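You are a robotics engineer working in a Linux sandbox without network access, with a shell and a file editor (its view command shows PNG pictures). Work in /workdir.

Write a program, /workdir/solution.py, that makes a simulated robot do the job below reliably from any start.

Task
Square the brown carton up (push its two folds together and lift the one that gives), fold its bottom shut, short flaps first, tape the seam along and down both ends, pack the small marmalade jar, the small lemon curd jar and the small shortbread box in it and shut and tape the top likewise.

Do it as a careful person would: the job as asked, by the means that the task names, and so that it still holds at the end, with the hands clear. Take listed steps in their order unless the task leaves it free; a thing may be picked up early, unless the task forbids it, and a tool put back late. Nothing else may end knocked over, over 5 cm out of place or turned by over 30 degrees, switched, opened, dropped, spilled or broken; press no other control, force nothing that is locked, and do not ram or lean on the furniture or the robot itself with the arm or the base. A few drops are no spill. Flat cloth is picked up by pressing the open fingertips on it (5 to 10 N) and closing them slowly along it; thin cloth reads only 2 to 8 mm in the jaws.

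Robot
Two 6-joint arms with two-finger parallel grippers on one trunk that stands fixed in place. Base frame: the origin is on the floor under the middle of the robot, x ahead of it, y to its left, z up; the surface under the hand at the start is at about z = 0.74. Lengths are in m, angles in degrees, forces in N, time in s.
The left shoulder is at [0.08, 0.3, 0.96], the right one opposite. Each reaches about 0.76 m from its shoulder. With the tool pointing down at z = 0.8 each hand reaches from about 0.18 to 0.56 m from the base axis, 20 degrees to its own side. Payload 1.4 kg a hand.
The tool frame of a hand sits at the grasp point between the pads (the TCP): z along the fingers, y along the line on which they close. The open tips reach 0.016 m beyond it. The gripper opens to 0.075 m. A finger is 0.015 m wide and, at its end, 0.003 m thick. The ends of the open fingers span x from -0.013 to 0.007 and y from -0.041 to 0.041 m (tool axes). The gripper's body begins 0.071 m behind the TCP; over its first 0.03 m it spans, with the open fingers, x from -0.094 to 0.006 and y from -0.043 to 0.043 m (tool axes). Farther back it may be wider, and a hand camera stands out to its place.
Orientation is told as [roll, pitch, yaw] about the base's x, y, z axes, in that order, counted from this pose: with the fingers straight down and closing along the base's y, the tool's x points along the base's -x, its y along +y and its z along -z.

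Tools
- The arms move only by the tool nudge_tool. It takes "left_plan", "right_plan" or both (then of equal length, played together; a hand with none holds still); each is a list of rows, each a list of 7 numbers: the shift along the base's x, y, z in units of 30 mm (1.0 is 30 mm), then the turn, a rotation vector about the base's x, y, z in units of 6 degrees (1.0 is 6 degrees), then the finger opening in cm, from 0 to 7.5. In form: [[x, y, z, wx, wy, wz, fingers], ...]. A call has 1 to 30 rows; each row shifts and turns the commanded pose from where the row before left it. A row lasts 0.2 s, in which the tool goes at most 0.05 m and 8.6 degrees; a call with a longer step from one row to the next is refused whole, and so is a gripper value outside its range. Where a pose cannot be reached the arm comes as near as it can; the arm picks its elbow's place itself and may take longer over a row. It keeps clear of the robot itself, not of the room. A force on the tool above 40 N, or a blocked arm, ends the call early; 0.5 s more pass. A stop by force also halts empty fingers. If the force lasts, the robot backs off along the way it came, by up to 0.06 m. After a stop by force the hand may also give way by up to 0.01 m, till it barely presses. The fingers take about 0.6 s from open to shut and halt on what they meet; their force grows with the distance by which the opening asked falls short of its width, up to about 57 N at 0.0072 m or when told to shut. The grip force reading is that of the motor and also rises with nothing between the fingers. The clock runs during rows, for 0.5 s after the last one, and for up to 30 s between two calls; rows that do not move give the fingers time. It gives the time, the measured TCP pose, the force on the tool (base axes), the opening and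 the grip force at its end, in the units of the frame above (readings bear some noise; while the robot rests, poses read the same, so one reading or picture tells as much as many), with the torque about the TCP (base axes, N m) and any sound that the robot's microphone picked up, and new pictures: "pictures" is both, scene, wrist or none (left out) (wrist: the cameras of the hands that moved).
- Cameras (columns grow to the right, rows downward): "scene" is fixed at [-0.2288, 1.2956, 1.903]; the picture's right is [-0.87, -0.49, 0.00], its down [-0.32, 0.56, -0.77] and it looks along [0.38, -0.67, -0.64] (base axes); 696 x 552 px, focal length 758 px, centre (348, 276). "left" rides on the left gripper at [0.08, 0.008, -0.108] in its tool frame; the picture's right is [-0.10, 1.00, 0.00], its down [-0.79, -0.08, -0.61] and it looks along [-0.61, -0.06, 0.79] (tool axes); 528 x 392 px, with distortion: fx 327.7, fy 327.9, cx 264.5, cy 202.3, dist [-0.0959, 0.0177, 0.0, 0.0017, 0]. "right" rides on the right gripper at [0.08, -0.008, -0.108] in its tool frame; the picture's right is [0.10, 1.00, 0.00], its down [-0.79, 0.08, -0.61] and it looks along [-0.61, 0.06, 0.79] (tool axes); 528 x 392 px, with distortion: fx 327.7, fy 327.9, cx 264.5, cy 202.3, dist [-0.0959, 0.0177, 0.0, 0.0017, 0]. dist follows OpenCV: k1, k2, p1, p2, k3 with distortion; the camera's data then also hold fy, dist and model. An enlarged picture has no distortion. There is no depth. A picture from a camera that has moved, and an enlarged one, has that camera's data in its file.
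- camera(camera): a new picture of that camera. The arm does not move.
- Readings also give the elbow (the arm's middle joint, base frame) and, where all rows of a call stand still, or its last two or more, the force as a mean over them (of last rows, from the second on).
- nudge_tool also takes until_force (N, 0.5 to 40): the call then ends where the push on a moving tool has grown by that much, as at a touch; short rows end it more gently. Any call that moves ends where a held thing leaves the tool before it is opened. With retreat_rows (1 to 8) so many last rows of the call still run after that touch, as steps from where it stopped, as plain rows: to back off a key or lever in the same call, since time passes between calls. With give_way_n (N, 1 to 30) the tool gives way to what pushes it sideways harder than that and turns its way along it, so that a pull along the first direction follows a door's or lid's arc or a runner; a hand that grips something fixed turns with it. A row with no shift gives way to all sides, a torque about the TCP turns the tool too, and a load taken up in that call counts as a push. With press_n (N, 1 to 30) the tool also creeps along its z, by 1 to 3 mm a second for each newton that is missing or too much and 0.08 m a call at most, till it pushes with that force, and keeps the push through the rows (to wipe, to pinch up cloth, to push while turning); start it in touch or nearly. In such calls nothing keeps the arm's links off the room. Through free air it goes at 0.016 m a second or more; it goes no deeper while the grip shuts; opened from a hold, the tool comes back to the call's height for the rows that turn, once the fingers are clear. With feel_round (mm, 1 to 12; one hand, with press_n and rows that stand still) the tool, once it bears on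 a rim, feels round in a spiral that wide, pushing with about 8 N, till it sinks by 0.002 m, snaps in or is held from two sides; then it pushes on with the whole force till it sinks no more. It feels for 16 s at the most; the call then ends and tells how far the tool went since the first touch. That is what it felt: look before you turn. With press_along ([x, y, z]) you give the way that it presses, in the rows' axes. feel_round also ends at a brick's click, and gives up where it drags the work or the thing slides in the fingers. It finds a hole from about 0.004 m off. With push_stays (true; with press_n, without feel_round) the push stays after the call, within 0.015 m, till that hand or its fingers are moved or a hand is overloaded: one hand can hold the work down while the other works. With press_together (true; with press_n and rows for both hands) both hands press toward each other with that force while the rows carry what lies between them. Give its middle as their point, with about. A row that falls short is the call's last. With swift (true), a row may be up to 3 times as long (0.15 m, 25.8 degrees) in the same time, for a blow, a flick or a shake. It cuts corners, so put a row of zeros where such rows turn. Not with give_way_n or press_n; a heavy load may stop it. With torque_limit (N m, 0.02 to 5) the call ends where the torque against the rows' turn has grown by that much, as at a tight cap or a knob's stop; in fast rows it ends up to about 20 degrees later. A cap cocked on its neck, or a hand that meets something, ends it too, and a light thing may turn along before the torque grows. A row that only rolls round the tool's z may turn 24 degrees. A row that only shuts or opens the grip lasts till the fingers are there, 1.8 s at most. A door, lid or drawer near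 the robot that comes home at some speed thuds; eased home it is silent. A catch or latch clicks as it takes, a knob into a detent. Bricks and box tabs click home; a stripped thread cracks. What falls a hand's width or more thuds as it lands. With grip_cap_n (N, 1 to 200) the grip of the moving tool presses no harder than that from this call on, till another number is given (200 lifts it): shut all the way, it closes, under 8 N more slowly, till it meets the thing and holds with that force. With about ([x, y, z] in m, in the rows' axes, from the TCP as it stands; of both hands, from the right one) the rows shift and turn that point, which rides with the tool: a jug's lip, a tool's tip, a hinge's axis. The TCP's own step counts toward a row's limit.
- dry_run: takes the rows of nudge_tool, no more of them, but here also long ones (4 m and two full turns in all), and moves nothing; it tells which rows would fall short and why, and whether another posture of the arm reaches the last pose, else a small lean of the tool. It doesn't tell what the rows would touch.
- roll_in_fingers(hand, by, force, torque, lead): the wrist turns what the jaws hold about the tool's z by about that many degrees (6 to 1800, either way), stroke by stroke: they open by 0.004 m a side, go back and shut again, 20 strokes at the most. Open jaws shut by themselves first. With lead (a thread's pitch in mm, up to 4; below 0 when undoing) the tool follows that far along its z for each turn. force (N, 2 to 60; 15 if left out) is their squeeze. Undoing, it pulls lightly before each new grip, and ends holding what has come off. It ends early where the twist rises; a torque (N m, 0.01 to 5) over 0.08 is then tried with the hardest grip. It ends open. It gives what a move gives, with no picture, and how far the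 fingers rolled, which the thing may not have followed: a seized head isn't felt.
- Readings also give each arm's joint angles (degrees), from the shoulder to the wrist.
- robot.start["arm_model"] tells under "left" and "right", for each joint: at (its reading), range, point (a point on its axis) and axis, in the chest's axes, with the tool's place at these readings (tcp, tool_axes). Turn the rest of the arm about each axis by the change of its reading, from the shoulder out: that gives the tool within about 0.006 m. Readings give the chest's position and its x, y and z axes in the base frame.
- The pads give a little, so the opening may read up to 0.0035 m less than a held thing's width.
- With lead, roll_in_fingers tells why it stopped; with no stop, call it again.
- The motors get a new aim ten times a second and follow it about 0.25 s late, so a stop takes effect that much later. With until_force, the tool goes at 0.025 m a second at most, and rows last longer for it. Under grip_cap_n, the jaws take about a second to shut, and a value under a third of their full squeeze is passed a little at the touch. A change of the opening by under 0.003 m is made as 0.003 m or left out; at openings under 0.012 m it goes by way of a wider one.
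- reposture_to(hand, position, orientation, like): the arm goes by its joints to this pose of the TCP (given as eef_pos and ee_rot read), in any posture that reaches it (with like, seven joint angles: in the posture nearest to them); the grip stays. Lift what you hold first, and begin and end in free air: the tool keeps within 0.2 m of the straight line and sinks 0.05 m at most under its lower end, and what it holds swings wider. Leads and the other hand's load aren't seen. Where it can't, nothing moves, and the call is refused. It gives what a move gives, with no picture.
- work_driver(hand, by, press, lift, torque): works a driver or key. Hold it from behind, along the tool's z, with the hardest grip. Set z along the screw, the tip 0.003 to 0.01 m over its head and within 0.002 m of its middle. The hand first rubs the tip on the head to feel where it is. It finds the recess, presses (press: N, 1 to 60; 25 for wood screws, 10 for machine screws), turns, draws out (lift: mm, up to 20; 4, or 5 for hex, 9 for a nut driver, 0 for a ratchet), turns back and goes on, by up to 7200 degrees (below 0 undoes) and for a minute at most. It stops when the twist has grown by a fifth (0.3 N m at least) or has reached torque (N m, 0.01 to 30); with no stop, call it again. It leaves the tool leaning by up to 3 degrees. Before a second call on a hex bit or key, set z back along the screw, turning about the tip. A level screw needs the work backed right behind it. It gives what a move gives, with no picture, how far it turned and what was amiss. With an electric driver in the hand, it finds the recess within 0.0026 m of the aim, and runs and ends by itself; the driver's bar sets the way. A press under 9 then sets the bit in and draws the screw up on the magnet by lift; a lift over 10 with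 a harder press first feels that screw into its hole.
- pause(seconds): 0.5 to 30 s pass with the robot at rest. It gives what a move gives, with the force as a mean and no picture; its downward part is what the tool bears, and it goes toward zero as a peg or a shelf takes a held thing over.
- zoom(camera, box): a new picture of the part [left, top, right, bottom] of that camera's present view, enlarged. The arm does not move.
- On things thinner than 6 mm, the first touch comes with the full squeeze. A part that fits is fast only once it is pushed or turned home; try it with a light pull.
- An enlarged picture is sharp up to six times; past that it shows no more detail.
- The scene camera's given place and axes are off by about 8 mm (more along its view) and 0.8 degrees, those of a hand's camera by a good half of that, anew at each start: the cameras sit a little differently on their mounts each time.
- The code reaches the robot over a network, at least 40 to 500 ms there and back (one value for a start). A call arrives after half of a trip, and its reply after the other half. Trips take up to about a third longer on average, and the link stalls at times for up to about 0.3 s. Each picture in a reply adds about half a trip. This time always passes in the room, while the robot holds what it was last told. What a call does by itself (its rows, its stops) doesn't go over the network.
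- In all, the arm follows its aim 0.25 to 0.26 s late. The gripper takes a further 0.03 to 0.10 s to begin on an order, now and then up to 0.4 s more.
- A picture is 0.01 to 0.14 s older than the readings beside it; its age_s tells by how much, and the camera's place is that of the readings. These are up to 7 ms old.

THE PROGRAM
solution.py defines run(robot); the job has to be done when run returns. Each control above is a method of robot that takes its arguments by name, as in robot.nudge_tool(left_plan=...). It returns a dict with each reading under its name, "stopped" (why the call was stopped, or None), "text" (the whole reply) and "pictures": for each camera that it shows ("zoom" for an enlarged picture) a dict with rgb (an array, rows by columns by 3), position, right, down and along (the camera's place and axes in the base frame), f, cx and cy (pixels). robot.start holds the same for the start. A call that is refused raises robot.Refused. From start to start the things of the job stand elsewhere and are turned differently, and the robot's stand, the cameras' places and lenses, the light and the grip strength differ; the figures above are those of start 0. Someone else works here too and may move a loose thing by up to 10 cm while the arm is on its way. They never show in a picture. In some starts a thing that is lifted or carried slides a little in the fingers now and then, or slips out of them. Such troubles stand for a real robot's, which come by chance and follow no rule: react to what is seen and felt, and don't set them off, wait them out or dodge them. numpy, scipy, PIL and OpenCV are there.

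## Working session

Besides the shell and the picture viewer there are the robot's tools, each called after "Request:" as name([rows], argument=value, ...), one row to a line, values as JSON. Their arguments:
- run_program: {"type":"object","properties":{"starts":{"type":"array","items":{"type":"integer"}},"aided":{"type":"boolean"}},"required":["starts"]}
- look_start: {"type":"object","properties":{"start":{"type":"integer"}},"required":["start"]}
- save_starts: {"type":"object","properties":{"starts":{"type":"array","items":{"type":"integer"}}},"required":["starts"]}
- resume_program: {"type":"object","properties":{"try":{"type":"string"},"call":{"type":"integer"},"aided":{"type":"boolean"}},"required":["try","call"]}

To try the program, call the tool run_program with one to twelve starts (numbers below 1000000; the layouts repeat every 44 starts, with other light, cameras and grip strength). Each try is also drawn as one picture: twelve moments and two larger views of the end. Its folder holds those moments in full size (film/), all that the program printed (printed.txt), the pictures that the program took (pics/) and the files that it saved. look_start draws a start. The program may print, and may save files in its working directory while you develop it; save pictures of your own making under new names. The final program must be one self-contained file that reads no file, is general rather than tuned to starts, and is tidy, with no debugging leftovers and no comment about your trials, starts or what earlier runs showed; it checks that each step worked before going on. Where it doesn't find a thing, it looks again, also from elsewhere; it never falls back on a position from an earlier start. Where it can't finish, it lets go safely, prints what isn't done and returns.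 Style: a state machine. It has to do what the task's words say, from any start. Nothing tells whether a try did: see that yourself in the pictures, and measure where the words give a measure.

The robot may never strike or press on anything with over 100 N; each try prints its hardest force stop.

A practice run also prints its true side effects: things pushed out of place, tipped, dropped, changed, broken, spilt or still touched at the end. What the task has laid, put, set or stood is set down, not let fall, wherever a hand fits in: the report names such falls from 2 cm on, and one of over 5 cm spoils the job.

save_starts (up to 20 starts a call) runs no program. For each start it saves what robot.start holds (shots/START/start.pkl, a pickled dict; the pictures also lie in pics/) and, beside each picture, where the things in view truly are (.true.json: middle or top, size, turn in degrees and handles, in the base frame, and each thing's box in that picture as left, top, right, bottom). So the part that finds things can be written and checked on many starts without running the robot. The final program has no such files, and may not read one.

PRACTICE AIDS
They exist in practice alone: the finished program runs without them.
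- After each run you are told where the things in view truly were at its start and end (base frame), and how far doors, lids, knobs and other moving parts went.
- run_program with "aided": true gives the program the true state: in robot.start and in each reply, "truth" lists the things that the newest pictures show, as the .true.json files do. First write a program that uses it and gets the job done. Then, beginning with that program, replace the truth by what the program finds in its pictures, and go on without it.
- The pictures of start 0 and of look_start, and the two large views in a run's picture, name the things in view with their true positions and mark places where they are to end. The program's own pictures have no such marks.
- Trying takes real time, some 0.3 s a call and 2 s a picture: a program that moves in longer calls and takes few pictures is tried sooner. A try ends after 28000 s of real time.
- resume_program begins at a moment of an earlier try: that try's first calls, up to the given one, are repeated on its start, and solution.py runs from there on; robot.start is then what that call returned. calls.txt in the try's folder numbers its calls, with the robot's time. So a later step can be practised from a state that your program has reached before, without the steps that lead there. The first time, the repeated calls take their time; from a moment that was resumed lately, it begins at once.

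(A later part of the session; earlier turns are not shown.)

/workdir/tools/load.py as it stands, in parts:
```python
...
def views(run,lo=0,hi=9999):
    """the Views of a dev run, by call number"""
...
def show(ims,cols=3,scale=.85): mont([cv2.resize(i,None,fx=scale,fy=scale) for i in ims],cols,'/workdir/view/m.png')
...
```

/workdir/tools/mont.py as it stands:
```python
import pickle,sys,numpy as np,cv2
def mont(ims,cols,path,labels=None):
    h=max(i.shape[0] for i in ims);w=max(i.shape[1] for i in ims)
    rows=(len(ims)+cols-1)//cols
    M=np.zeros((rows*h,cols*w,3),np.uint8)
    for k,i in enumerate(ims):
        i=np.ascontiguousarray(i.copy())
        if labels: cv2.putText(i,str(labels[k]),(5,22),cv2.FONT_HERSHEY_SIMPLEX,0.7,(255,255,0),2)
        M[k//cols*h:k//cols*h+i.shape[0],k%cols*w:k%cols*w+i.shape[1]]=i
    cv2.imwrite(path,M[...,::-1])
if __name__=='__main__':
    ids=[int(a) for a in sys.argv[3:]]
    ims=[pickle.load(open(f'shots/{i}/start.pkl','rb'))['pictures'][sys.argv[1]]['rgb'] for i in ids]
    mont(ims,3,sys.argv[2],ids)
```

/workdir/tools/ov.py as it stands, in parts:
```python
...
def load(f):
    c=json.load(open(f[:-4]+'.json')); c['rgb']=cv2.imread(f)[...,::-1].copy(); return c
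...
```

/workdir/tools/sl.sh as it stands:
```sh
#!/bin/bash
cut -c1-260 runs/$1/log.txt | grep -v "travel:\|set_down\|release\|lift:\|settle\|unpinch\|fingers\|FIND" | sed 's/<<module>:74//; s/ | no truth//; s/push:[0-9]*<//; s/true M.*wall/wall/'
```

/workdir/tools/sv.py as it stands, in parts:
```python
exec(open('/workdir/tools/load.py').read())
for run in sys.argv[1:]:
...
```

Request:
run_program(starts=[48,50,52,53])

```text
start 48: the program ran to its end; ended at 997 s after 531 calls; force stops 0; side effects: none; picture: runs/098_start48/film.png
truly, at the start (base frame, m): brown carton middle [0.432, 0.148, 0.742], turned -120.0 degrees; small marmalade jar middle [0.59, 0.251, 0.771], turned 116.0 degrees; brown carton inside top [0.397, 0.168, 0.813], turned -120.0 degrees; small lemon curd jar middle [0.446, 0.413, 0.771], turned 69.0 degrees; small shortbread box middle [0.34, -0.199, 0.76], turned 159.0 degrees; brown carton left bottom flap middle [0.379, 0.213, 0.748], turned to 0.0 degrees (shut 90.0, open 0.0); brown carton right bottom flap middle [0.28, 0.039, 0.744], turned to -0.0 degrees (shut 90.0, open 0.0); brown carton right wall middle [0.347, 0.0, 0.744], turned to 2.0 degrees (shut 90.0, open 0.0); brown carton back bottom flap middle [0.291, 0.067, 0.751], turned to 0.0 degrees (shut 90.0, open 0.0); brown carton back wall middle [0.362, 0.027, 0.751], turned to 178.0 degrees (shut 90.0, open 0.0); brown carton front bottom flap middle [0.361, 0.189, 0.742], turned to 0.0 degrees (shut 90.0, open 0.0); brown carton right top flap middle [0.414, -0.038, 0.744], turned to -0.0 degrees (shut 90.0, open 0.0); brown carton back top flap middle [0.432, -0.014, 0.751], turned to 0.0 degrees (shut 90.0, open 0.0); brown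 carton left wall middle [0.447, 0.174, 0.748], turned to 2.0 degrees (shut 90.0, open 0.0); brown carton left top flap middle [0.514, 0.136, 0.748], turned to 0.0 degrees (shut 90.0, open 0.0); brown carton front top flap middle [0.502, 0.108, 0.742], turned to 0.0 degrees (shut 90.0, open 0.0)
truly, at the end (base frame, m): brown carton middle [0.457, -0.025, 0.787], turned -70.0 degrees; red tape gun middle [0.422, -0.361, 0.769], turned 9.0 degrees; brown carton right wall middle [0.423, -0.143, 0.787], turned to 92.2 degrees (shut 90.0, open 0.0); brown carton back top flap middle [0.353, -0.057, 0.833], turned to 90.2 degrees (shut 90.0, open 0.0); brown carton back wall middle [0.32, -0.07, 0.787], turned to 87.8 degrees (shut 90.0, open 0.0); brown carton front top flap middle [0.423, -0.038, 0.833], turned to 90.3 degrees (shut 90.0, open 0.0); brown carton left wall middle [0.353, 0.048, 0.787], turned to 92.2 degrees (shut 90.0, open 0.0); brown carton left top flap middle [0.364, 0.014, 0.829], turned to 90.0 degrees (shut 90.0, open 0.0)
truly, parts that move: brown carton left bottom flap turns from 90 (shut) to 0 (open) degrees: 0 at the start, 0 to 169.9 on the way, 89.7 at the end; brown carton right bottom flap turns from 90 (shut) to 0 (open) degrees: -0 at the start, -0 to 110.2 on the way, 89.7 at the end; brown carton right wall turns from 90 (shut) to 0 (open) degrees: 2 at the start, 2 to 135 on the way, 92.2 at the end; brown carton back bottom flap turns from 90 (shut) to 0 (open) degrees: 0 at the start, -18.6 to 90.3 on the way, 90 at the end; brown carton back wall turns from 90 (shut) to 0 (open) degrees: 178 at the start, 45 to 178 on the way, 87.8 at the end; brown carton front bottom flap turns from 90 (shut) to 0 (open) degrees: 0 at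 the start, -1.5 to 90.4 on the way, 90 at the end; brown carton right top flap turns from 90 (shut) to 0 (open) degrees: -0 at the start, -1.5 to 167.7 on the way, 90.3 at the end; brown carton back top flap turns from 90 (shut) to 0 (open) degrees: 0 at the start, -7.8 to 90.3 on the way, 90.2 at the end
make_room: the shortbread box is not held right
make_room: the shortbread box is not held right
pack: the shortbread box has been moved
Done.

start 50: the program ran to its end; ended at 153 s after 92 calls; force stops 0; side effects: none; picture: runs/098_start50/film.png
truly, at the start (base frame, m): brown carton middle [0.4, 0.184, 0.742], turned -76.0 degrees; small marmalade jar middle [0.262, 0.316, 0.771], turned -128.0 degrees; brown carton inside top [0.362, 0.174, 0.813], turned -76.0 degrees; small lemon curd jar middle [0.536, 0.283, 0.771], turned -78.0 degrees; small shortbread box middle [0.45, -0.167, 0.76], turned -5.0 degrees; brown carton back bottom flap middle [0.355, 0.028, 0.751], turned to 0.0 degrees (shut 90.0, open 0.0); brown carton left bottom flap middle [0.318, 0.194, 0.748], turned to 0.0 degrees (shut 90.0, open 0.0); brown carton left wall middle [0.393, 0.213, 0.748], turned to 2.0 degrees (shut 90.0, open 0.0); brown carton front bottom flap middle [0.321, 0.164, 0.742], turned to 0.0 degrees (shut 90.0, open 0.0); brown carton back wall middle [0.434, 0.048, 0.751], turned to 178.0 degrees (shut 90.0, open 0.0); brown carton left top flap middle [0.468, 0.232, 0.748], turned to 0.0 degrees (shut 90.0, open 0.0); brown carton front top flap middle [0.479, 0.204, 0.742], turned to 0.0 degrees (shut 90.0, open 0.0); brown carton back top flap middle [0.513, 0.068, 0.751], turned to 0.0 degrees (shut 90.0, open 0.0); red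 tape gun middle [0.368, -0.348, 0.769], turned -14.0 degrees
truly, at the end (base frame, m): brown carton middle [0.4, 0.184, 0.742], turned -76.0 degrees; small marmalade jar middle [0.272, 0.361, 0.771], turned -158.0 degrees; brown carton inside top [0.362, 0.174, 0.813], turned -76.0 degrees; small lemon curd jar middle [0.517, 0.403, 0.771], turned -78.0 degrees; small shortbread box middle [0.438, -0.244, 0.765], turned -3.0 degrees; red tape gun middle [0.368, -0.428, 0.769], turned 71.0 degrees; brown carton left bottom flap middle [0.318, 0.194, 0.748], turned to 0.0 degrees (shut 90.0, open 0.0); brown carton left wall middle [0.393, 0.213, 0.748], turned to 2.0 degrees (shut 90.0, open 0.0); brown carton front bottom flap middle [0.321, 0.164, 0.742], turned to 0.0 degrees (shut 90.0, open 0.0); brown carton left top flap middle [0.468, 0.232, 0.748], turned to 0.0 degrees (shut 90.0, open 0.0); brown carton front top flap middle [0.479, 0.204, 0.742], turned to 0.0 degrees (shut 90.0, open 0.0); brown carton back bottom flap middle [0.355, 0.028, 0.751], turned to 0.0 degrees (shut 90.0, open 0.0); brown carton back wall middle [0.434, 0.048, 0.751], turned to 178.0 degrees (shut 90.0, open 0.0)
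truly, parts that move: brown carton back bottom flap turns from 90 (shut) to 0 (open) degrees: 0 at the start, 0 to 0 on the way, 0 at the end; brown carton left bottom flap turns from 90 (shut) to 0 (open) degrees: 0 at the start, 0 to 0 on the way, 0 at the end; brown carton left wall turns from 90 (shut) to 0 (open) degrees: 2 at the start, 2 to 2 on the way, 2 at the end; brown carton front bottom flap turns from 90 (shut) to 0 (open) degrees: 0 at the start, 0 to 0 on the way, 0 at the end; brown carton back wall turns from 90 (shut) to 0 (open) degrees: 178 at the start, 178 to 178 on the way, 178 at the end; brown carton left top flap turns from 90 (shut) to 0 (open) degrees: 0 at the start, 0 to 0 on the way, 0 at the end; brown carton front top flap turns from 90 (shut) to 0 (open) degrees: 0 at the start, 0 to 0 on the way, 0 at the end; brown carton back top flap turns from 90 (shut) to 0 (open) degrees: 0 at the start, 0 to 0 on the way, 0 at the end
make_room: the shortbread box is not held right
make_room: the shortbread box has been moved
make_room: there is no room to move what has to be moved
make_room: there is no room to move what has to be moved
make_room: there is no room to move what has to be moved
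make_room: there is no room to move what has to be moved
make_room: there is no room to move what has to be moved
Not done: square the carton up; shut and tape the bottom; pack the shortbread box; pack the lemon curd jar; pack the marmalade jar; shut and tape the top; put the tape gun back

start 52: the program ran to its end; ended at 145 s after 96 calls; force stops 0; side effects: none; picture: runs/098_start52/film.png
truly, at the start (base frame, m): brown carton middle [0.379, 0.066, 0.742], turned -78.0 degrees; small marmalade jar middle [0.578, 0.084, 0.771], turned -59.0 degrees; brown carton inside top [0.341, 0.058, 0.813], turned -78.0 degrees; small lemon curd jar middle [0.444, 0.236, 0.771], turned -20.0 degrees; small shortbread box middle [0.443, -0.227, 0.76], turned -9.0 degrees; brown carton back bottom flap middle [0.329, -0.087, 0.751], turned to 0.0 degrees (shut 90.0, open 0.0); brown carton right bottom flap middle [0.339, -0.116, 0.744], turned to -0.0 degrees (shut 90.0, open 0.0); brown carton front bottom flap middle [0.3, 0.049, 0.742], turned to 0.0 degrees (shut 90.0, open 0.0); brown carton back wall middle [0.408, -0.07, 0.751], turned to 178.0 degrees (shut 90.0, open 0.0); brown carton left bottom flap middle [0.297, 0.08, 0.748], turned to 0.0 degrees (shut 90.0, open 0.0); brown carton left wall middle [0.373, 0.096, 0.748], turned to 2.0 degrees (shut 90.0, open 0.0); brown carton right wall middle [0.415, -0.1, 0.744], turned to 2.0 degrees (shut 90.0, open 0.0); brown carton left top flap middle [0.449, 0.112, 0.748], turned to 0.0 degrees (shut 90.0, open 0.0); brown carton back top flap middle [0.488, -0.053, 0.751], turned to 0.0 degrees (shut 90.0, open 0.0); brown carton front top flap middle [0.459, 0.083, 0.742], turned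 to 0.0 degrees (shut 90.0, open 0.0); brown carton right top flap middle [0.491, -0.084, 0.744], turned to -0.0 degrees (shut 90.0, open 0.0)
truly, at the end (base frame, m): brown carton middle [0.379, 0.066, 0.742], turned -78.0 degrees; small marmalade jar middle [0.578, 0.084, 0.771], turned -59.0 degrees; brown carton inside top [0.341, 0.058, 0.813], turned -78.0 degrees; small lemon curd jar middle [0.46, 0.287, 0.765], turned 30.0 degrees; small shortbread box middle [0.515, -0.434, 0.76], turned 31.0 degrees; red tape gun middle [0.366, -0.407, 0.769], turned 62.0 degrees; brown carton right bottom flap middle [0.339, -0.116, 0.744], turned to -0.0 degrees (shut 90.0, open 0.0); brown carton back bottom flap middle [0.329, -0.087, 0.751], turned to 0.0 degrees (shut 90.0, open 0.0); brown carton left wall middle [0.373, 0.096, 0.748], turned to 2.0 degrees (shut 90.0, open 0.0); brown carton left bottom flap middle [0.297, 0.08, 0.748], turned to 0.0 degrees (shut 90.0, open 0.0); brown carton right wall middle [0.415, -0.1, 0.744], turned to 2.0 degrees (shut 90.0, open 0.0); brown carton left top flap middle [0.449, 0.112, 0.748], turned to 0.0 degrees (shut 90.0, open 0.0); brown carton back wall middle [0.408, -0.07, 0.751], turned to 178.0 degrees (shut 90.0, open 0.0); brown carton front bottom flap middle [0.3, 0.049, 0.742], turned to 0.0 degrees (shut 90.0, open 0.0); brown carton front top flap middle [0.459, 0.083, 0.742], turned to 0.0 degrees (shut 90.0, open 0.0); brown carton right top flap middle [0.491, -0.084, 0.744], turned to -0.0 degrees (shut 90.0, open 0.0)
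truly, parts that move: brown carton back bottom flap turns from 90 (shut) to 0 (open) degrees: 0 at the start, 0 to 0 on the way, 0 at the end; brown carton right bottom flap turns from 90 (shut) to 0 (open) degrees: -0 at the start, -0 to -0 on the way, -0 at the end; brown carton front bottom flap turns from 90 (shut) to 0 (open) degrees: 0 at the start, 0 to 0 on the way, 0 at the end; brown carton back wall turns from 90 (shut) to 0 (open) degrees: 178 at the start, 178 to 178 on the way, 178 at the end; brown carton left bottom flap turns from 90 (shut) to 0 (open) degrees: 0 at the start, 0 to 0 on the way, 0 at the end; brown carton left wall turns from 90 (shut) to 0 (open) degrees: 2 at the start, 2 to 2 on the way, 2 at the end; brown carton right wall turns from 90 (shut) to 0 (open) degrees: 2 at the start, 2 to 2 on the way, 2 at the end; brown carton left top flap turns from 90 (shut) to 0 (open) degrees: 0 at the start, 0 to 0 on the way, 0 at the end
make_room: the lemon curd jar is not held right
make_room: the lemon curd jar has been moved
make_room: the lemon curd jar is not held right
make_room: the lemon curd jar is not held right
make_room: the lemon curd jar has been moved
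Not done: square the carton up; shut and tape the bottom; pack the shortbread box; pack the lemon curd jar; pack the marmalade jar; shut and tape the top; put the tape gun back

start 53: the program ran to its end; ended at 985 s after 556 calls; force stops 0; side effects: none; picture: runs/098_start53/film.png
truly, at the start (base frame, m): brown carton middle [0.443, 0.049, 0.742], turned -73.0 degrees; small marmalade jar middle [0.467, 0.238, 0.771], turned -171.0 degrees; brown carton inside top [0.405, 0.038, 0.813], turned -73.0 degrees; small lemon curd jar middle [0.672, 0.221, 0.771], turned 75.0 degrees; small shortbread box middle [0.444, -0.255, 0.76], turned -123.0 degrees; brown carton back bottom flap middle [0.406, -0.108, 0.751], turned to 0.0 degrees (shut 90.0, open 0.0); brown carton left bottom flap middle [0.361, 0.056, 0.748], turned to 0.0 degrees (shut 90.0, open 0.0); brown carton left wall middle [0.435, 0.078, 0.748], turned to 2.0 degrees (shut 90.0, open 0.0); brown carton front bottom flap middle [0.365, 0.026, 0.742], turned to 0.0 degrees (shut 90.0, open 0.0); brown carton back wall middle [0.484, -0.085, 0.751], turned to 178.0 degrees (shut 90.0, open 0.0); brown carton left top flap middle [0.509, 0.1, 0.748], turned to 0.0 degrees (shut 90.0, open 0.0); brown carton front top flap middle [0.521, 0.073, 0.742], turned to 0.0 degrees (shut 90.0, open 0.0); brown carton back top flap middle [0.561, -0.061, 0.751], turned to 0.0 degrees (shut 90.0, open 0.0); red tape gun middle [0.496, -0.435, 0.769], turned 9.0 degrees
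truly, at the end (base frame, m): brown carton middle [0.454, -0.027, 0.787], turned -71.0 degrees; red tape gun middle [0.493, -0.428, 0.769], turned 9.0 degrees; brown carton right wall middle [0.418, -0.145, 0.787], turned to 90.5 degrees (shut 90.0, open 0.0); brown carton back top flap middle [0.351, -0.06, 0.833], turned to 90.2 degrees (shut 90.0, open 0.0); brown carton back wall middle [0.317, -0.071, 0.787], turned to 89.5 degrees (shut 90.0, open 0.0); brown carton left wall middle [0.353, 0.047, 0.787], turned to 90.5 degrees (shut 90.0, open 0.0); brown carton front top flap middle [0.42, -0.038, 0.833], turned to 90.3 degrees (shut 90.0, open 0.0); brown carton left top flap middle [0.364, 0.013, 0.829], turned to 90.0 degrees (shut 90.0, open 0.0)
truly, parts that move: brown carton back bottom flap turns from 90 (shut) to 0 (open) degrees: 0 at the start, -14.7 to 90.3 on the way, 90 at the end; brown carton left bottom flap turns from 90 (shut) to 0 (open) degrees: 0 at the start, 0 to 168.7 on the way, 89.7 at the end; brown carton left wall turns from 90 (shut) to 0 (open) degrees: 2 at the start, 2 to 135 on the way, 90.5 at the end; brown carton front bottom flap turns from 90 (shut) to 0 (open) degrees: 0 at the start, -1.5 to 90.4 on the way, 90 at the end; brown carton back wall turns from 90 (shut) to 0 (open) degrees: 178 at the start, 45 to 178 on the way, 89.5 at the end; brown carton left top flap turns from 90 (shut) to 0 (open) degrees: 0 at the start, 0 to 105.8 on the way, 90 at the end; brown carton front top flap turns from 90 (shut) to 0 (open) degrees: 0 at the start, -1.2 to 90.4 on the way, 90.3 at the end; brown carton back top flap turns from 90 (shut) to 0 (open) degrees: 0 at the start, -13 to 90.3 on the way, 90.2 at the end
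tape: the tape has not taken on the carton's top
Done.
```

```bash
cd /workdir; tools/sl.sh runs/098_start50 | sed -n 1,200p | cut -c1-220 | tail -n +3 | head -70; echo; tools/sl.sh runs/098_start52 | cut -c1-220 | head -70
```

```text
cut: runs/runs/098_start50/log.txt: No such file or directory
cut: runs/runs/098_start52/log.txt: No such file or directory
```

```bash
cd /workdir; sed -n 160,242p fin/f_bench.py; sed -n 178,225p fin/g_job.py
```

```text
        fits = (self.on_top(centres, 0.03) & (centres[..., 0] > 0.21)).all(1)
        fits[fits] = (distance_to(blocks, centres[fits]) - thing.balls[:, 3]).min(1) > 0.01
        return sorted(places[fits], key=cost)

    def takes(self, thing, grips, rolls=(0,)):
        """The ways to take a thing: the turn of its pose that is meant, the grip that it ends in, and that grip as it is first made."""
        hand, blocks, ways = thing.hand, self.obstacles(thing), []
        for roll, grip, turn in itertools.product(rolls, grips, range(0, 360, thing.period)):
            first = turned(grip, grip[:3, 3], EX, roll)
            T = thing.pose @ pose(0 * EZ, rot(EZ, turn)) @ first
            room = min(self.room(hand, U, blocks) for U in (T, self.hover(hand, T)))
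            if room > 0.002:
                ways.append((abs(roll) + abs(grip[0, 2]) * 40 + abs(solve_arm(hand, T)[5]) / 9 + max(0, 0.02 - room) * 2000, turn, grip, first))
        return [way[1:] for way in sorted(ways, key=lambda way: way[0])]

    def hover(self, hand, T, distance=0.09):
        return eased(hand, shifted(T, unit(EZ - T[:3, 2]) * distance))

    def lift(self, thing, turn, grip, first):
        """Take a thing, after a last look at it from just above, and lift it off the table."""
        hand, arm, turn = thing.hand, self.arms[thing.hand], pose(0 * EZ, rot(EZ, turn))
        self.travel(grip=7.5, **{hand: self.hover(hand, thing.pose @ turn @ first)})
        planned = thing.pose
        self.find(thing, [self.view(hand)], [hand])
        if apart(planned, thing.pose)[0] > 0.025 or abs(wrap(azimuth(planned[:3, 0]) - azimuth(thing.pose[:3, 0]))) > 12:
            raise Trouble(f"the {thing.name} has been moved")
        T = thing.pose @ turn @ first
        if apart(self.goal(hand), T)[0] > 0.12:
            self.travel(**{hand: self.hover(hand, T)})
        self.move(step=0.02, **{hand: [self.hover(hand, T, 0.035), T]})
        self.settle([hand], 0.0025)
        squeeze = 200 if thing is self.gun else 30
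        self.grip_width = self.fingers(hand, 0, squeeze)
        if thing.widths[1] - 0.006 < self.grip_width < 0.065 and thing is not self.gun:
            self.fingers(hand, 100 * self.grip_width + 0.9)
            self.grip_width = self.fingers(hand, 0, squeeze)
        if not thing.widths[0] < self.grip_width < thing.widths[1]:
            self.fingers(hand, 7.5)
            raise Trouble(f"the {thing.name} is not held right")
        self.holding[hand], self.grip_on = thing, grip
        balls = np.column_stack([apply(inv(grip), thing.balls[:, :3]), thing.balls[:, 3]])
        arm.carry([balls], thing.weight, apply(inv(grip), (-0.02 * (thing is self.gun), 0, 0.03)), apply(inv(grip), ROLLER * (thing is self.gun)))
        self.move(step=0.02, **{hand: eased(hand, shifted(T, EZ * 0.035))})

    def still_held(self, thing):
        return abs(self.width(thing.hand) - self.grip_width) < 0.008

    def check_held(self, thing):
        if not self.still_held(thing):
            raise Trouble(f"the {thing.name} has slipped")

    def release(self, thing, opening=7.5):
        """Let the table or the carton take the weight, then open the fingers."""
        hand = thing.hand
        self.arms[hand].carry()
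        self.move(loose=True, **{hand: (self.goal(hand), -EZ * 2)})
        self.fingers(hand, opening)
        self.holding[hand] = None

    def set_down(self, thing, place):
        hand, T = thing.hand, place @ self.grip_on
        self.travel(**{hand: eased(hand, shifted(T, EZ * 0.03))})
        thing.pose = place
        self.check_held(thing)
        self.move(step=0.01, loose=True, **{hand: shifted(T, EZ * 0.002)})
        self.release(thing)
        self.move(loose=True, **{hand: self.hover(hand, T, 0.06)})

    def plan_shift(self, thing, grips, places, next_grip=None, rolls=(0,)):
        """A way to take a thing, with the first of the places that the hand can serve and where it can take it with the next grip."""
        hand, blocks, ways = thing.hand, self.obstacles(thing), self.takes(thing, grips, rolls)[:6]
        for place, way in itertools.product(places() if ways else (), ways):
            if all(self.room(hand, place @ grip, blocks, margin=7) > 0.012 for grip in (way[1], way[1] if next_grip is None else next_grip)):
                return thing, way, place

    def shift(self, plans):
        """Carry out the first of the plans that came to something."""
        for thing, way, place in filter(None, plans):
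            self.lift(thing, *way)
            return self.set_down(thing, place)
        raise Trouble("there is no room to move what has to be moved")
            return apart(T, on_table(0.36, -0.42))[0] + abs(T[1, 0]) / 20 + (0.1 * abs(T[:3, 0] @ outward("right", T[:3, 3])) if regrip else 0)

        def places():
            return self.free_places(self.gun, blocks + grown(self.obstacles(self.gun)[:-2], 0.015), range(0, 360, 10), cost)

        regrip = next_grip is not grips[0]
        return self.plan_shift(self.gun, grips, places, next_grip)

    def gun_is_ready(self):
        return self.gun_home is not None and not self.in_the_way(self.gun) and self.takes(self.gun, [TAPING_GRIP])

    def make_room(self):
        """Move one thing out of the work's way. The gun changes its grip as it goes: for that it has to lie sideways to the arm."""
        def plans():
            if not self.gun_is_ready():
                yield self.plan_gun([TAPING_GRIP], TAPING_GRIP, zone)
                yield self.plan_gun(CARRYING_GRIPS, TAPING_GRIP, zone)
                yield not self.takes(self.gun, [TAPING_GRIP]) and self.plan_gun(CARRYING_GRIPS, TAPING_GRIP, [])
            for thing in sorted(filter(self.in_the_way, self.items), key=lambda t: t.pose[0, 3]):
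                yield self.plan_item(thing, zone)
            for blocks in (zone, []):
                yield self.plan_item(self.items[0], blocks + grown(self.items[0].blocks() + self.gun.blocks(), 0.04))

        zone = self.work_zone()
        self.shift(plans())

    def lift(self, thing, *way):
        super().lift(thing, *way)
        if thing is self.gun and self.gun_home is None:
            self.gun_home = thing.pose

    def drag_flat(self):
        """Slide the flat carton, under a fingertip of each hand, toward where it can be squared up."""
        self.see_flat()
        now, goal, blocks = self.flat_place(), self.squaring_place(), self.obstacles(self.flat)
        if any(map(self.in_the_way, self.items)):
            return
        turn = wrap(goal[2] - now[2])
        if abs(turn) > 50:
            goal, turn = vec(min(0.37, self.spot - 0.225), 0, 0), math.copysign(min(60, abs(turn) - 20), turn)
        shares = np.linspace(0, 1, 3 + int(abs(turn) / 12))
        paths = {}
        for hand in HANDS:
            s = SIDE[hand]
            tips = [vec(*(now + t * (goal - now))[:2], TABLE + 0.011) + s * 0.092 * heading(90 + (t - 0.5) * turn) for t in shares]
            options = [[tip(p, leaning(heading(-s * bearing), slant)) for p in tips] for bearing in (50, 70, 90, 110) for slant in (25, 35)]
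            paths[hand] = max(options, key=lambda path: min(min(self.room(hand, T, blocks, 0), joint_margin(hand, T) / 400) for T in path))
```

```bash
cd /workdir; tools/sl.sh 098_start50 | cut -c1-200 | sed -n '8,70p'; echo; tools/sl.sh 098_start52 | cut -c1-200 | sed -n '8,70p'; echo; tools/sl.sh 098_start48 | cut -c1-200 | sed -n '8,50p'
```

```text
!! TROUBLE make_room there is no room to move what has to be moved ['make_room:1507', 'shift:1305']
== c82 t141 real260 make_room
!! TROUBLE make_room there is no room to move what has to be moved ['make_room:1507', 'shift:1305']
== c84 t143 real264 make_room
!! TROUBLE make_room there is no room to move what has to be moved ['make_room:1507', 'shift:1305']
== c86 t146 real268 make_room
!! TROUBLE make_room there is no room to move what has to be moved ['make_room:1507', 'shift:1305']
== c88 t149 real272 make_room
!! TROUBLE make_room there is no room to move what has to be moved ['make_room:1507', 'shift:1305']
== end 278

== c88 t136 real270 make_room
== end 285

   c76 t130 drag_flat:1536 L[-2, 5, -1] a2 f[-4, 5, 10] w0 R[-2, 5, -3] a1 f[-9, -1, 8] w0 
   c77 t132 drag_flat:1537 L[7, -2, 3] a2 f[-1, 1, -5] w0 R[6, 7, 5] a2 f[-2, 1, -4] w0 
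== c81 t136 real259 square_up
   c87 t144 square_up:1558 L[5, 0, 6] a1 f[-6, 0, 4] w0 R[1, 1, 2] a1 f[1, -2, 6] w0 
   c88 t145 square_up:1560 L[4, 1, -1] a1 f[-1, 0, 4] w0 R[-6, 1, -3] a2 f[7, 0, -4] w0 
   c89 t147 square_up:1561 R[-1, -5, -3] a1 f[5, -4, -1] w0 
   c90 t148 square_up:1563 R[-4, 1, 2] a1 f[1, 2, 4] w8 
   c91 t149 square_up:1564 R[-6, 0, -1] a1 f[-3, 2, 7] w8 
   c92 t151 square_up:1565 L[5, 4, -1] a2 f[3, 4, 5] w0 R[-3, 3, 1] a1 f[1, -10, 6] w7 
   c93 t153 square_up:1572 L[0, 0, 1] a2 f[0, 20, 6] w0 R[0, 9, 2] a2 f[-4, -23, 4] w6 
   c94 t154 square_up:1573 R[-4, 9, 2] a3 f[-3, -23, -3] w6 
   c95 t157 square_up:1574 L[0, 5, -1] a2 f[4, 8, 6] w0 R[-3, 0, -4] a2 f[0, -10, -5] w7 
   c96 t161 square_up:1575 L[1, 5, -1] a2 f[1, 4, 6] w0 R[-4, -3, 4] a1 f[-9, -7, 7] w8 
   c97 t163 square_up:1576 L[-4, -3, -6] a2 f[1, -1, -3] w0 
   c98 t166 square_up:1577 R[3, 0, 3] a1 f[-10, -10, 8] w8 
   c99 t171 square_up:1578 R[-3, 1, -7] a1 f[0, 1, -6] w8 
  BOX c104 exp[364, 62][-92, 10, 0, 4, 0, 5] est[364, 61][-92, 10, 0, 5, 0, 3] lying sc[0.95] 4s
== c104 t174 real346 stand_up
   c107 t183 stand_up:1595 R[0, 2, 3] a1 f[-5, -6, 4] w60 
   c109 t187 stand_up:1602 R[6, -1, 3] a2 f[-7, -2, -5] w2 
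   c110 t191 stand_up:1603 R[5, 8, 13] a3 f[-11, -2, -2] w2 
   c112 t193 plant:1629<stand_up:1606 R[-2, 4, -4] a2 f[-7, -2, 1] w2 
  BOX c114 exp[370, 0][-85, 10, 0, 5, 0, 3] est[369, 12][-86, 7, 0, 0, 1, 0]  sc[0.97] 5s
== c114 t194 real389 fold_left
   c117 t202 fold_left:1669 L[-3, 4, -4] a1 f[-7, 4, 1] w0 
   c118 t204 fold_left:1670 L[-3, -2, -5] a1 f[0, -3, -5] w0 
  BOX c123 exp[370, 3][-86, 0, 53, 0, 1, 0] est[355, 2][-82, 2, 44, 0, 0, 0]  sc[0.92] 9s
== c123 t211 real434 crease_left
   c126 t218 crease_left:1683 L[1, 0, 2] a1 f[0, 1, 7] w44 
   c127 t221 crease_left:1684 L[2, -3, 2] a1 f[4, -6, 2] w11 
   c128 t223 crease_left:1685 L[2, 1, -4] a1 f[-1, -2, -4] w69 
  BOX c131 exp[355, 2][-82, 2, 90, 0, 0, 0] est[364, 11][-83, 7, 98, 0, 2, 0]  sc[0.93] 8s
== c131 t226 real464 fold_right
   c133 t232 fold_right:1702 L[-2, 0, 0] a0 f[-1, 3, 4] w50 
   c135 t235 fold_right:1707 L[3, 1, 0] a1 f[-1, 2, 8] w2 
  BOX c136 exp[365, 2][-83, 7, 98, 0, 2, 0] est[362, 13][-83, 2, 90, 3, 4, 0]  sc[0.98] 2s
   c140 t243 fold_right:1714 R[13, -7, 8] a3 f[-5, -4, 4] w0 
   c141 t245 fold_right:1715 L[1, 2, 0] a1 f[0, 2, 10] w2 
   c142 t248 fold_right:1716 R[2, 1, -1] a0 f[4, 4, 3] w0 
   c143 t250 fold_right:1720 L[1, -1, -1] a1 f[-5, 5, 8] w2 
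  BOX c145 exp[385, -50][-70, 2, 90, 88, 4, 40] est[380, -45][-72, 2, 90, 79, 5, 42]  sc[0.98] 8s
== c145 t252 real523 fold_long
   c147 t257 fold_front:1744 L[2, 0, -2] a1 f[-3, 4, 9] w2 R[2, 3, 3] a1 f[-8, -2, -2] w0 
```

View /workdir/runs/098_start52/film.png

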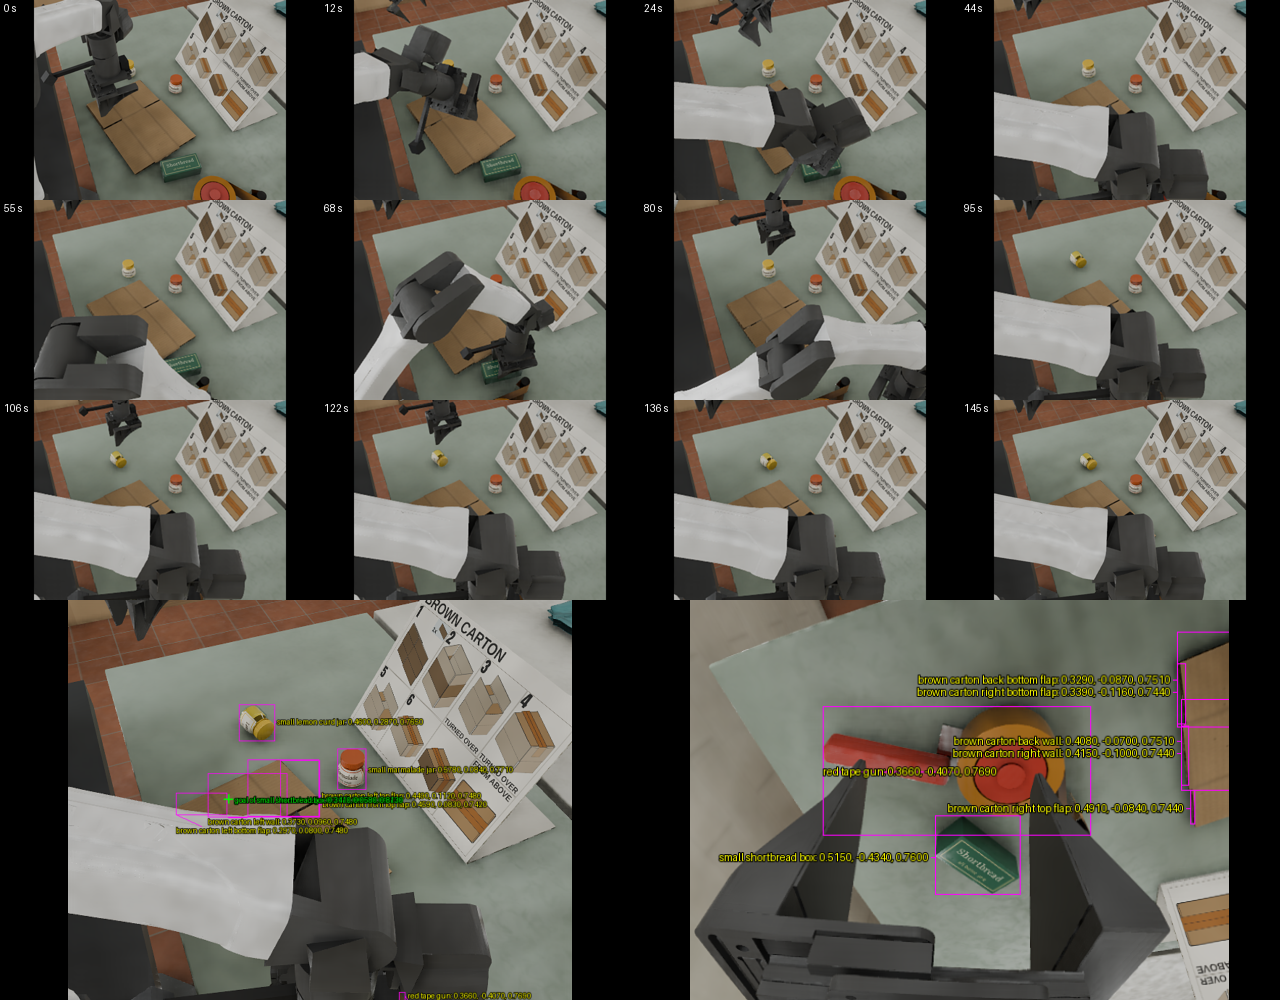

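```bash
cd /workdir; cat tools/sl.sh; awk '/make_room/{p=1} p' runs/098_start52/log.txt | cut -c1-210 | sed -n '38,75p'; echo ======; awk '/make_room/{p=1} p' runs/098_start50/log.txt | cut -c1-210 | grep -n "" | sed -n '34,75p'
```

```text
#!/bin/bash
cut -c1-260 runs/$1/log.txt | grep -v "travel:\|set_down\|release\|lift:\|settle\|unpinch\|fingers\|FIND" | sed 's/<<module>:74//; s/ | no truth//; s/push:[0-9]*<//; s/true M.*wall/wall/'
   c65 t100 travel:565<look:1131 L[0, -8, 1] a2 f[8, 0, 3] w75 
  FIND c66 lemon curd jar [446, 232] -> [419, 304] 0 share 0.6 | true [0] None None
!! TROUBLE make_room the lemon curd jar has been moved ['make_room:1507', 'shift:1303', 'lift:1510', 'lift:1250']
   c67 t101 travel:565<withdraw:2016 R[-5, 1, -1] a2 f[5, -1, 0] w75 
   c68 t103 travel:565<withdraw:2016 L[0, -5, -1] a2 f[8, 2, 4] w75 
== c68 t103 real214 make_room
   c69 t106 travel:565<lift:1246 L[-2, -7, -2] a2 f[-10, 1, -2] w75 
  FIND c70 lemon curd jar [419, 304] -> [419, 301] 0 share 0.42 | true [0] None None
   c71 t108 lift:1254<lift:1510 L[-6, -2, 10] a1 f[0, 1, 7] w75 
   c72 t108 settle:576<lift:1255 L[-6, 0, 9] a1 f[-4, 0, 11] w75 
   c73 t109 settle:576<lift:1255 L[-6, 5, 7] a2 f[-1, 1, 12] w75 
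   c74 t113 fingers:580<lift:1257 L[-4, 8, 8] a2 f[-1, 1, 16] w0 
   c75 t115 fingers:580<lift:1262 L[6, -13, 9] a2 f[0, -5, 15] w74 
!! TROUBLE make_room the lemon curd jar is not held right ['make_room:1507', 'shift:1303', 'lift:1510', 'lift:1263']
   c76 t116 travel:565<withdraw:2016 R[-6, 0, 0] a2 f[7, 0, 2] w75 
   c77 t119 travel:565<withdraw:2016 L[0, 0, 2] a0 f[7, 1, 3] w74 
== c77 t119 real242 make_room
   c78 t122 travel:565<lift:1246 L[0, 1, 1] a0 f[-11, 0, -2] w74 
  FIND c79 lemon curd jar [419, 301] -> [426, 305] 0 share 0.3 | true [0] None None
   c80 t124 lift:1254<lift:1510 L[-3, 6, 6] a1 f[1, 0, 5] w74 
   c81 t124 settle:576<lift:1255 L[3, 8, 6] a2 f[-10, 3, 5] w75 
   c82 t125 settle:576<lift:1255 L[4, 7, 5] a2 f[1, 2, 8] w75 
   c84 t130 fingers:580<lift:1257 R[-7, -1, 0] a2 f[3, 1, -1] w75 
   c85 t130 fingers:580<lift:1257 L[-6, -4, -6] a2 f[1, 2, 5] w0 
   c85 t130 fingers:580<lift:1257 L[-6, -4, -6] a2 f[1, 2, 5] w0 
   c86 t132 fingers:580<lift:1262 L[-2, -6, -8] a2 f[0, 2, 3] w75 
!! TROUBLE make_room the lemon curd jar is not held right ['make_room:1507', 'shift:1303', 'lift:1510', 'lift:1263']
   c87 t133 travel:565<withdraw:2016 R[-7, -2, 0] a2 f[5, 0, 0] w75 
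   c88 t136 travel:565<withdraw:2016 L[5, -5, 1] a2 f[6, 1, 2] w75 
== c88 t136 real270 make_room
   c89 t139 travel:565<lift:1246 L[-1, -6, 0] a2 f[-11, 0, -2] w75 
   c91 t140 travel:565<look:1131 L[2, -6, 1] a2 f[7, 0, 5] w75 
  FIND c92 lemon curd jar [426, 305] -> [448, 273] 0 share 0.29 | true [0] None None
!! TROUBLE make_room the lemon curd jar has been moved ['make_room:1507', 'shift:1303', 'lift:1510', 'lift:1250']
   c93 t142 travel:565<withdraw:2016 R[-7, -3, 0] a2 f[1, 1, -1] w75 
   c94 t143 travel:565<withdraw:2016 L[-1, -7, -2] a2 f[9, 2, 3] w75 
   c95 t144 travel:565<withdraw:2016 R[-7, -3, 0] a1 f[-2, 1, -2] w75 
   c96 t145 travel:565<withdraw:2016 L[0, -5, -2] a2 f[7, 1, 2] w75 
======
34:   c61 t106 travel:565<withdraw:2016 R[-1, 2, 0] a1 f[6, -1, 1] w75 
35:   c62 t107 travel:565<withdraw:2016 L[3, 1, 2] a1 f[0, -2, -4] w75 
36:== c62 t107 real208 make_room
37:   c63 t111 travel:565<lift:1246 R[4, 4, -4] a1 f[-12, -3, -1] w75 
38:   c65 t113 travel:565<look:1131 R[2, 0, -1] a1 f[10, 3, 4] w75 
39:  FIND c66 shortbread box [449, -167] -> [438, -242] -4 share 0.77 | true [0] None None
40:!! TROUBLE make_room the shortbread box has been moved ['make_room:1507', 'shift:1303', 'lift:1510', 'lift:1250']
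41:   c67 t117 travel:565<withdraw:2016 R[-2, 0, -2] a0 f[7, -3, 3] w75 
42:   c68 t118 travel:565<withdraw:2016 L[-3, 0, 4] a1 f[1, -1, -3] w75 
43:== c68 t118 real223 make_room
44:   c69 t121 travel:565<lift:1246 L[-1, -2, -1] a1 f[-16, 1, -4] w75 
45:  FIND c70 lemon curd jar [530, 286] -> [524, 288] 0 share 0.62 | true [0] None None
46:   c71 t123 lift:1254<lift:1510 L[1, 3, 2] a1 f[0, -1, 3] w75 
47:   c72 t124 settle:576<lift:1255 L[3, 2, 1] a1 f[1, 1, 3] w75 
48:   c73 t125 settle:576<lift:1255 L[0, -1, 1] a0 f[-17, 2, 1] w75 
49:   c74 t128 fingers:580<lift:1257 L[-1, -1, 2] a1 f[-17, 2, 1] w43 
50:   c75 t129 lift:1267<lift:1510 L[-2, -1, -10] a1 f[0, 1, -6] w43 
51:   c76 t131 travel:565<set_down:1286 L[-7, 2, -11] a2 f[15, 5, -2] w43 
52:   c77 t132 set_down:1289<shift:1304 L[4, 4, 7] a1 f[0, 1, 2] w43 
53:   c78 t133 release:1280<set_down:1290 L[2, 4, 0] a1 f[-5, 0, 4] w43 
54:   c79 t136 fingers:580<release:1281 L[2, 5, 1] a1 f[-2, 0, -1] w75 
55:   c80 t137 set_down:1291<shift:1304 L[5, 5, -2] a1 f[1, 1, -4] w75 
56:== c80 t137 real255 make_room
57:!! TROUBLE make_room there is no room to move what has to be moved ['make_room:1507', 'shift:1305']
58:   c81 t139 travel:565<withdraw:2016 R[-2, 0, -3] a0 f[3, 0, 0] w75 
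59:   c82 t141 travel:565<withdraw:2016 L[3, 1, 4] a1 f[4, 1, 2] w75 
60:== c82 t141 real260 make_room
61:!! TROUBLE make_room there is no room to move what has to be moved ['make_room:1507', 'shift:1305']
62:   c83 t142 travel:565<withdraw:2016 R[-2, 0, -3] a0 f[1, 0, -1] w75 
63:   c84 t143 travel:565<withdraw:2016 L[3, 1, 2] a1 f[3, 2, 1] w75 
64:== c84 t143 real264 make_room
65:!! TROUBLE make_room there is no room to move what has to be moved ['make_room:1507', 'shift:1305']
66:   c85 t145 travel:565<withdraw:2016 R[-2, 1, -2] a1 f[-4, 2, -4] w75 
67:   c86 t146 travel:565<withdraw:2016 L[3, 1, 1] a1 f[4, 1, 2] w75 
68:== c86 t146 real268 make_room
69:!! TROUBLE make_room there is no room to move what has to be moved ['make_room:1507', 'shift:1305']
70:   c87 t148 travel:565<withdraw:2016 R[-1, 1, -2] a1 f[-3, 1, -4] w75 
71:   c88 t149 travel:565<withdraw:2016 L[2, 1, 1] a1 f[3, 0, 4] w75 
72:== c88 t149 real272 make_room
73:!! TROUBLE make_room there is no room to move what has to be moved ['make_room:1507', 'shift:1305']
74:   c89 t150 travel:565<withdraw:2016 R[0, 0, -1] a1 f[-5, 1, -4] w75 
75:   c90 t151 travel:565<withdraw:2016 L[2, 1, 0] a1 f[0, -1, 2] w75 
```

```bash
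cd /workdir; grep -n "def settle" -A22 fin/b_motion.py; grep -n "def fingers" -A16 fin/b_motion.py;  awk '/make_room/{p=1} p' runs/098_start48/log.txt | cut -c1-210 | grep -n "" | grep -B9 "not held" 
```

```text
305:    def settle(self, hands, within=0.003, tries=2):
306-        """Take up the last millimetres of a move in free air."""
307-        for _ in range(tries):
308-            off = [h for h in hands if norm(self.miss(h)) > within or apart(self.at(h), self.goal(h))[1] > 1.5]
309-            if off:
310-                self.send({h: [(self.arms[h].correct(self.at(h)), self.arms[h].grip)] for h in off})
311-
312-    def fingers(self, hand, opening, force=200):
313-        self.arms[hand].grip = opening
314-        self.send({hand: [(self.arms[hand].told, opening)] * 3}, True, grip_cap_n=force)
315-        return self.width(hand)
312:    def fingers(self, hand, opening, force=200):
313-        self.arms[hand].grip = opening
314-        self.send({hand: [(self.arms[hand].told, opening)] * 3}, True, grip_cap_n=force)
315-        return self.width(hand)
11:   c41 t63 set_down:1291<shift:1304 R[12, -2, 0] a3 f[-1, 1, -3] w75 
12:== c41 t63 real140 make_room
13:   c42 t67 travel:565<lift:1246 R[-1, 7, 1] a2 f[-9, -2, 0] w75 
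14:  FIND c43 shortbread box [331, -200] -> [329, -198] -22 share 0.77 | true [0] None None
15:   c44 t69 lift:1254<lift:1510 R[-4, 7, 1] a2 f[0, 0, 4] w75 
16:   c45 t70 settle:576<lift:1255 R[-1, 3, 0] a1 f[6, 4, -3] w75 
17:   c46 t71 settle:576<lift:1255 R[0, -1, 0] a1 f[4, 3, -1] w75 
18:   c47 t75 fingers:580<lift:1257 R[2, -2, -1] a1 f[6, 2, -2] w0 
19:   c48 t77 fingers:580<lift:1262 R[1, -2, -1] a1 f[5, 3, -2] w75 
20:!! TROUBLE make_room the shortbread box is not held right ['make_room:1507', 'shift:1303', 'lift:1510', 'lift:1263']
--
22:   c50 t81 travel:565<withdraw:2016 L[0, 0, -3] a1 f[7, 0, 2] w75 
23:== c50 t81 real163 make_room
24:   c51 t83 travel:565<lift:1246 R[-3, -3, -2] a1 f[0, -1, 4] w75 
25:  FIND c52 shortbread box [329, -198] -> [320, -195] -22 share 0.3 | true [0] None None
26:   c53 t85 lift:1254<lift:1510 R[-1, -2, -1] a1 f[1, -2, 3] w75 
27:   c55 t89 fingers:580<lift:1257 L[-1, 0, -3] a1 f[3, 0, 0] w75 
28:   c56 t90 fingers:580<lift:1257 R[2, 0, -3] a1 f[0, -1, 4] w0 
29:   c56 t90 fingers:580<lift:1257 R[2, 0, -3] a1 f[0, -1, 4] w0 
30:   c57 t92 fingers:580<lift:1262 R[2, 0, -3] a1 f[0, -1, 3] w75 
31:!! TROUBLE make_room the shortbread box is not held right ['make_room:1507', 'shift:1303', 'lift:1510', 'lift:1263']
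```

```bash
cd /workdir; awk '/make_room/{p=1} p' runs/098_start52/log.txt | cut -c1-170 | sed -n '12,38p'; echo ======; awk '/make_room/{p=1} p' runs/098_start50/log.txt | cut -c1-170 | sed -n '10,34p'; echo =====;  awk '/make_room/{p=1} p' runs/098_start48/log.txt | cut -c1-170 | sed -n '32,46p'; grep -h "FIND" runs/09[45]_*/log.txt | grep -v "gun\|carton\|leaflet" | awk '{print $3,$NF-0, $0}' | cut -c1-100 | head -0;  grep -h -A7 "FIND.*\(jar\|short\)" runs/09[45]_*/log.txt | grep "fingers:.*lift" | awk '{print $NF}' | sort | uniq -c
```

```text
== c41 t60 real141 make_room
   c42 t63 travel:565<lift:1246 R[2, 5, 5] a3 f[-12, -2, -1] w74 
  FIND c43 shortbread box [437, -232] -> [429, -234] -10 share 0.78 | true [0] None None
   c44 t64 lift:1254<lift:1510 R[-3, 5, -1] a2 f[1, 1, 4] w74 
   c45 t65 settle:576<lift:1255 R[6, 1, 0] a1 f[-10, 0, 3] w74 
   c46 t66 settle:576<lift:1255 R[-4, -2, -3] a1 f[0, 2, 3] w74 
   c47 t68 fingers:580<lift:1257 R[-5, -3, -3] a1 f[3, 2, 4] w49 
   c48 t70 lift:1267<lift:1510 R[4, -1, -1] a1 f[0, 2, -4] w49 
   c49 t72 travel:565<set_down:1286 R[-3, -6, -1] a1 f[0, 1, 1] w49 
   c50 t74 set_down:1289<shift:1304 R[-1, -7, 3] a1 f[1, -2, 3] w49 
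   c51 t74 release:1280<set_down:1290 R[-4, -6, -7] a1 f[0, -1, 9] w49 
   c52 t76 fingers:580<release:1281 R[-4, -6, -6] a1 f[1, 1, 1] w75 
   c53 t78 set_down:1291<shift:1304 R[4, -7, -2] a1 f[0, 1, -4] w75 
== c53 t78 real170 make_room
   c54 t80 travel:565<lift:1246 L[0, -5, 1] a1 f[-12, 3, -2] w75 
  FIND c55 lemon curd jar [442, 232] -> [446, 232] 0 share 0.79 | true [0] None None
   c56 t82 lift:1254<lift:1510 L[-5, -5, 19] a1 f[3, -2, 13] w75 
   c57 t83 settle:576<lift:1255 L[-6, -6, 19] a1 f[7, -4, 19] w75 
   c58 t84 settle:576<lift:1255 L[-6, -6, 18] a1 f[1, -7, 25] w74 
   c59 t87 fingers:580<lift:1257 L[-15, -1, -34] a4 f[-4, -1, 2] w0 
   c60 t89 fingers:580<lift:1262 L[-15, 0, -34] a4 f[-3, -1, 1] w75 
!! TROUBLE make_room the lemon curd jar is not held right ['make_room:1507', 'shift:1303', 'lift:1510', 'lift:1263']
   c61 t92 travel:565<withdraw:2016 R[-3, 1, 0] a1 f[8, -2, 2] w75 
   c62 t95 travel:565<withdraw:2016 L[-1, -4, -1] a2 f[7, 1, 3] w75 
== c62 t95 real200 make_room
   c63 t98 travel:565<lift:1246 L[1, -7, 1] a2 f[-12, 2, -3] w75 
   c65 t100 travel:565<look:1131 L[0, -8, 1] a2 f[8, 0, 3] w75 
======
   c40 t68 fingers:580<release:1281 R[3, -1, -5] a2 f[1, -1, 4] w75 
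   c41 t69 set_down:1291<shift:1304 R[8, -4, 0] a2 f[0, 1, -4] w75 
== c41 t69 real147 make_room
   c42 t72 travel:565<lift:1246 L[-3, -2, -2] a1 f[-1, 2, 3] w75 
  FIND c43 marmalade jar [256, 319] -> [256, 319] 0 share 0.86 | true [0] None None
   c44 t75 lift:1254<lift:1510 L[-2, -2, 1] a2 f[0, 4, 4] w75 
   c45 t76 settle:576<lift:1255 L[4, 1, -1] a1 f[-6, 0, 2] w75 
   c46 t77 settle:576<lift:1255 L[-4, -1, 0] a1 f[-1, 0, 2] w75 
   c47 t79 fingers:580<lift:1257 L[-6, -2, 0] a1 f[-1, 1, 3] w44 
   c48 t81 lift:1267<lift:1510 L[3, 2, 2] a1 f[1, 0, -5] w43 
   c49 t83 travel:565<set_down:1286 L[2, 0, 0] a1 f[-5, -4, -2] w43 
   c50 t84 set_down:1289<shift:1304 L[0, 2, 0] a1 f[1, -1, 2] w43 
   c51 t85 release:1280<set_down:1290 L[1, 2, -1] a1 f[-2, -1, 7] w43 
   c52 t86 fingers:580<release:1281 L[2, 3, -3] a1 f[0, -2, 4] w75 
   c53 t88 set_down:1291<shift:1304 L[3, 2, 3] a2 f[1, -2, -3] w75 
== c53 t88 real181 make_room
   c54 t91 travel:565<lift:1246 R[1, 2, 2] a3 f[-12, -3, -2] w75 
  FIND c55 shortbread box [448, -166] -> [449, -167] -5 share 0.82 | true [0] None None
   c56 t94 lift:1254<lift:1510 R[2, -1, 15] a1 f[2, 1, 11] w75 
   c57 t94 settle:576<lift:1255 R[1, -2, 15] a1 f[8, 2, 16] w75 
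   c58 t96 settle:576<lift:1255 R[1, -2, 14] a1 f[7, 3, 21] w75 
   c59 t100 fingers:580<lift:1257 R[-10, -1, -23] a3 f[2, 1, 7] w0 
   c60 t102 fingers:580<lift:1262 R[-10, -1, -22] a3 f[-1, 0, 1] w75 
!! TROUBLE make_room the shortbread box is not held right ['make_room:1507', 'shift:1303', 'lift:1510', 'lift:1263']
   c61 t106 travel:565<withdraw:2016 R[-1, 2, 0] a1 f[6, -1, 1] w75 
=====
   c58 t95 travel:565<withdraw:2016 R[0, -4, -1] a1 f[0, 0, -4] w75 
   c59 t96 travel:565<withdraw:2016 L[-1, 0, -3] a1 f[3, 0, -1] w75 
== c59 t96 real187 make_room
   c60 t99 travel:565<lift:1246 R[0, 1, -1] a1 f[0, 0, 4] w75 
  FIND c61 shortbread box [320, -195] -> [305, -185] -19 share 0.38 | true [0] None None
   c62 t101 lift:1254<lift:1510 R[-2, 0, 0] a1 f[1, -1, 5] w75 
   c63 t103 fingers:580<lift:1257 R[1, 1, -1] a1 f[1, 0, 6] w49 
   c64 t104 lift:1267<lift:1510 R[5, 2, -1] a2 f[0, -1, -6] w49 
   c65 t109 travel:565<set_down:1286 R[-3, 0, 0] a1 f[-12, 5, -1] w49 
   c66 t110 set_down:1289<shift:1304 R[2, -3, 3] a1 f[1, -1, 2] w49 
   c67 t111 release:1280<set_down:1290 R[0, -3, -7] a1 f[-1, 0, 2] w49 
   c68 t112 fingers:580<release:1281 R[-1, -3, -8] a1 f[0, 0, 3] w75 
   c69 t114 set_down:1291<shift:1304 R[5, -3, -1] a1 f[0, 0, -4] w75 
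== c69 t114 real217 drag_flat
   c70 t119 travel:565<look:1131 L[1, -2, 5] a2 f[6, -1, 4] w75 R[2, 4, 1] a1 f[7, 5, 4] w75 
      1 w42
     11 w43
      1 w44
      1 w46
      6 w49
      1 w52
      5 w56
      1 w74
      4 w75
```

```bash
cd /workdir; python3 - <<'E'
exec(open('/workdir/tools/load.py').read())
ims=[]
for run,cs in (('098_start48',(43,52,61)),('098_start50',(52,53,54,55,64,66)),('098_start52',(55,56,57,58,64))):
    V=views(run,40,70); print(run,list(V))
    for c,v in V.items():
        if c in cs:
            im=v.rgb.copy(); cv2.putText(im,f'{run[-2:]} c{c}',(5,25),0,.9,(255,255,0),2); ims.append(im)
show(ims,3,.85)
E
```

```text
098_start48 [43, 52, 61]
098_start50 [43, 55, 64, 66, 70]
098_start52 [43, 55, 64, 66, 70]
```

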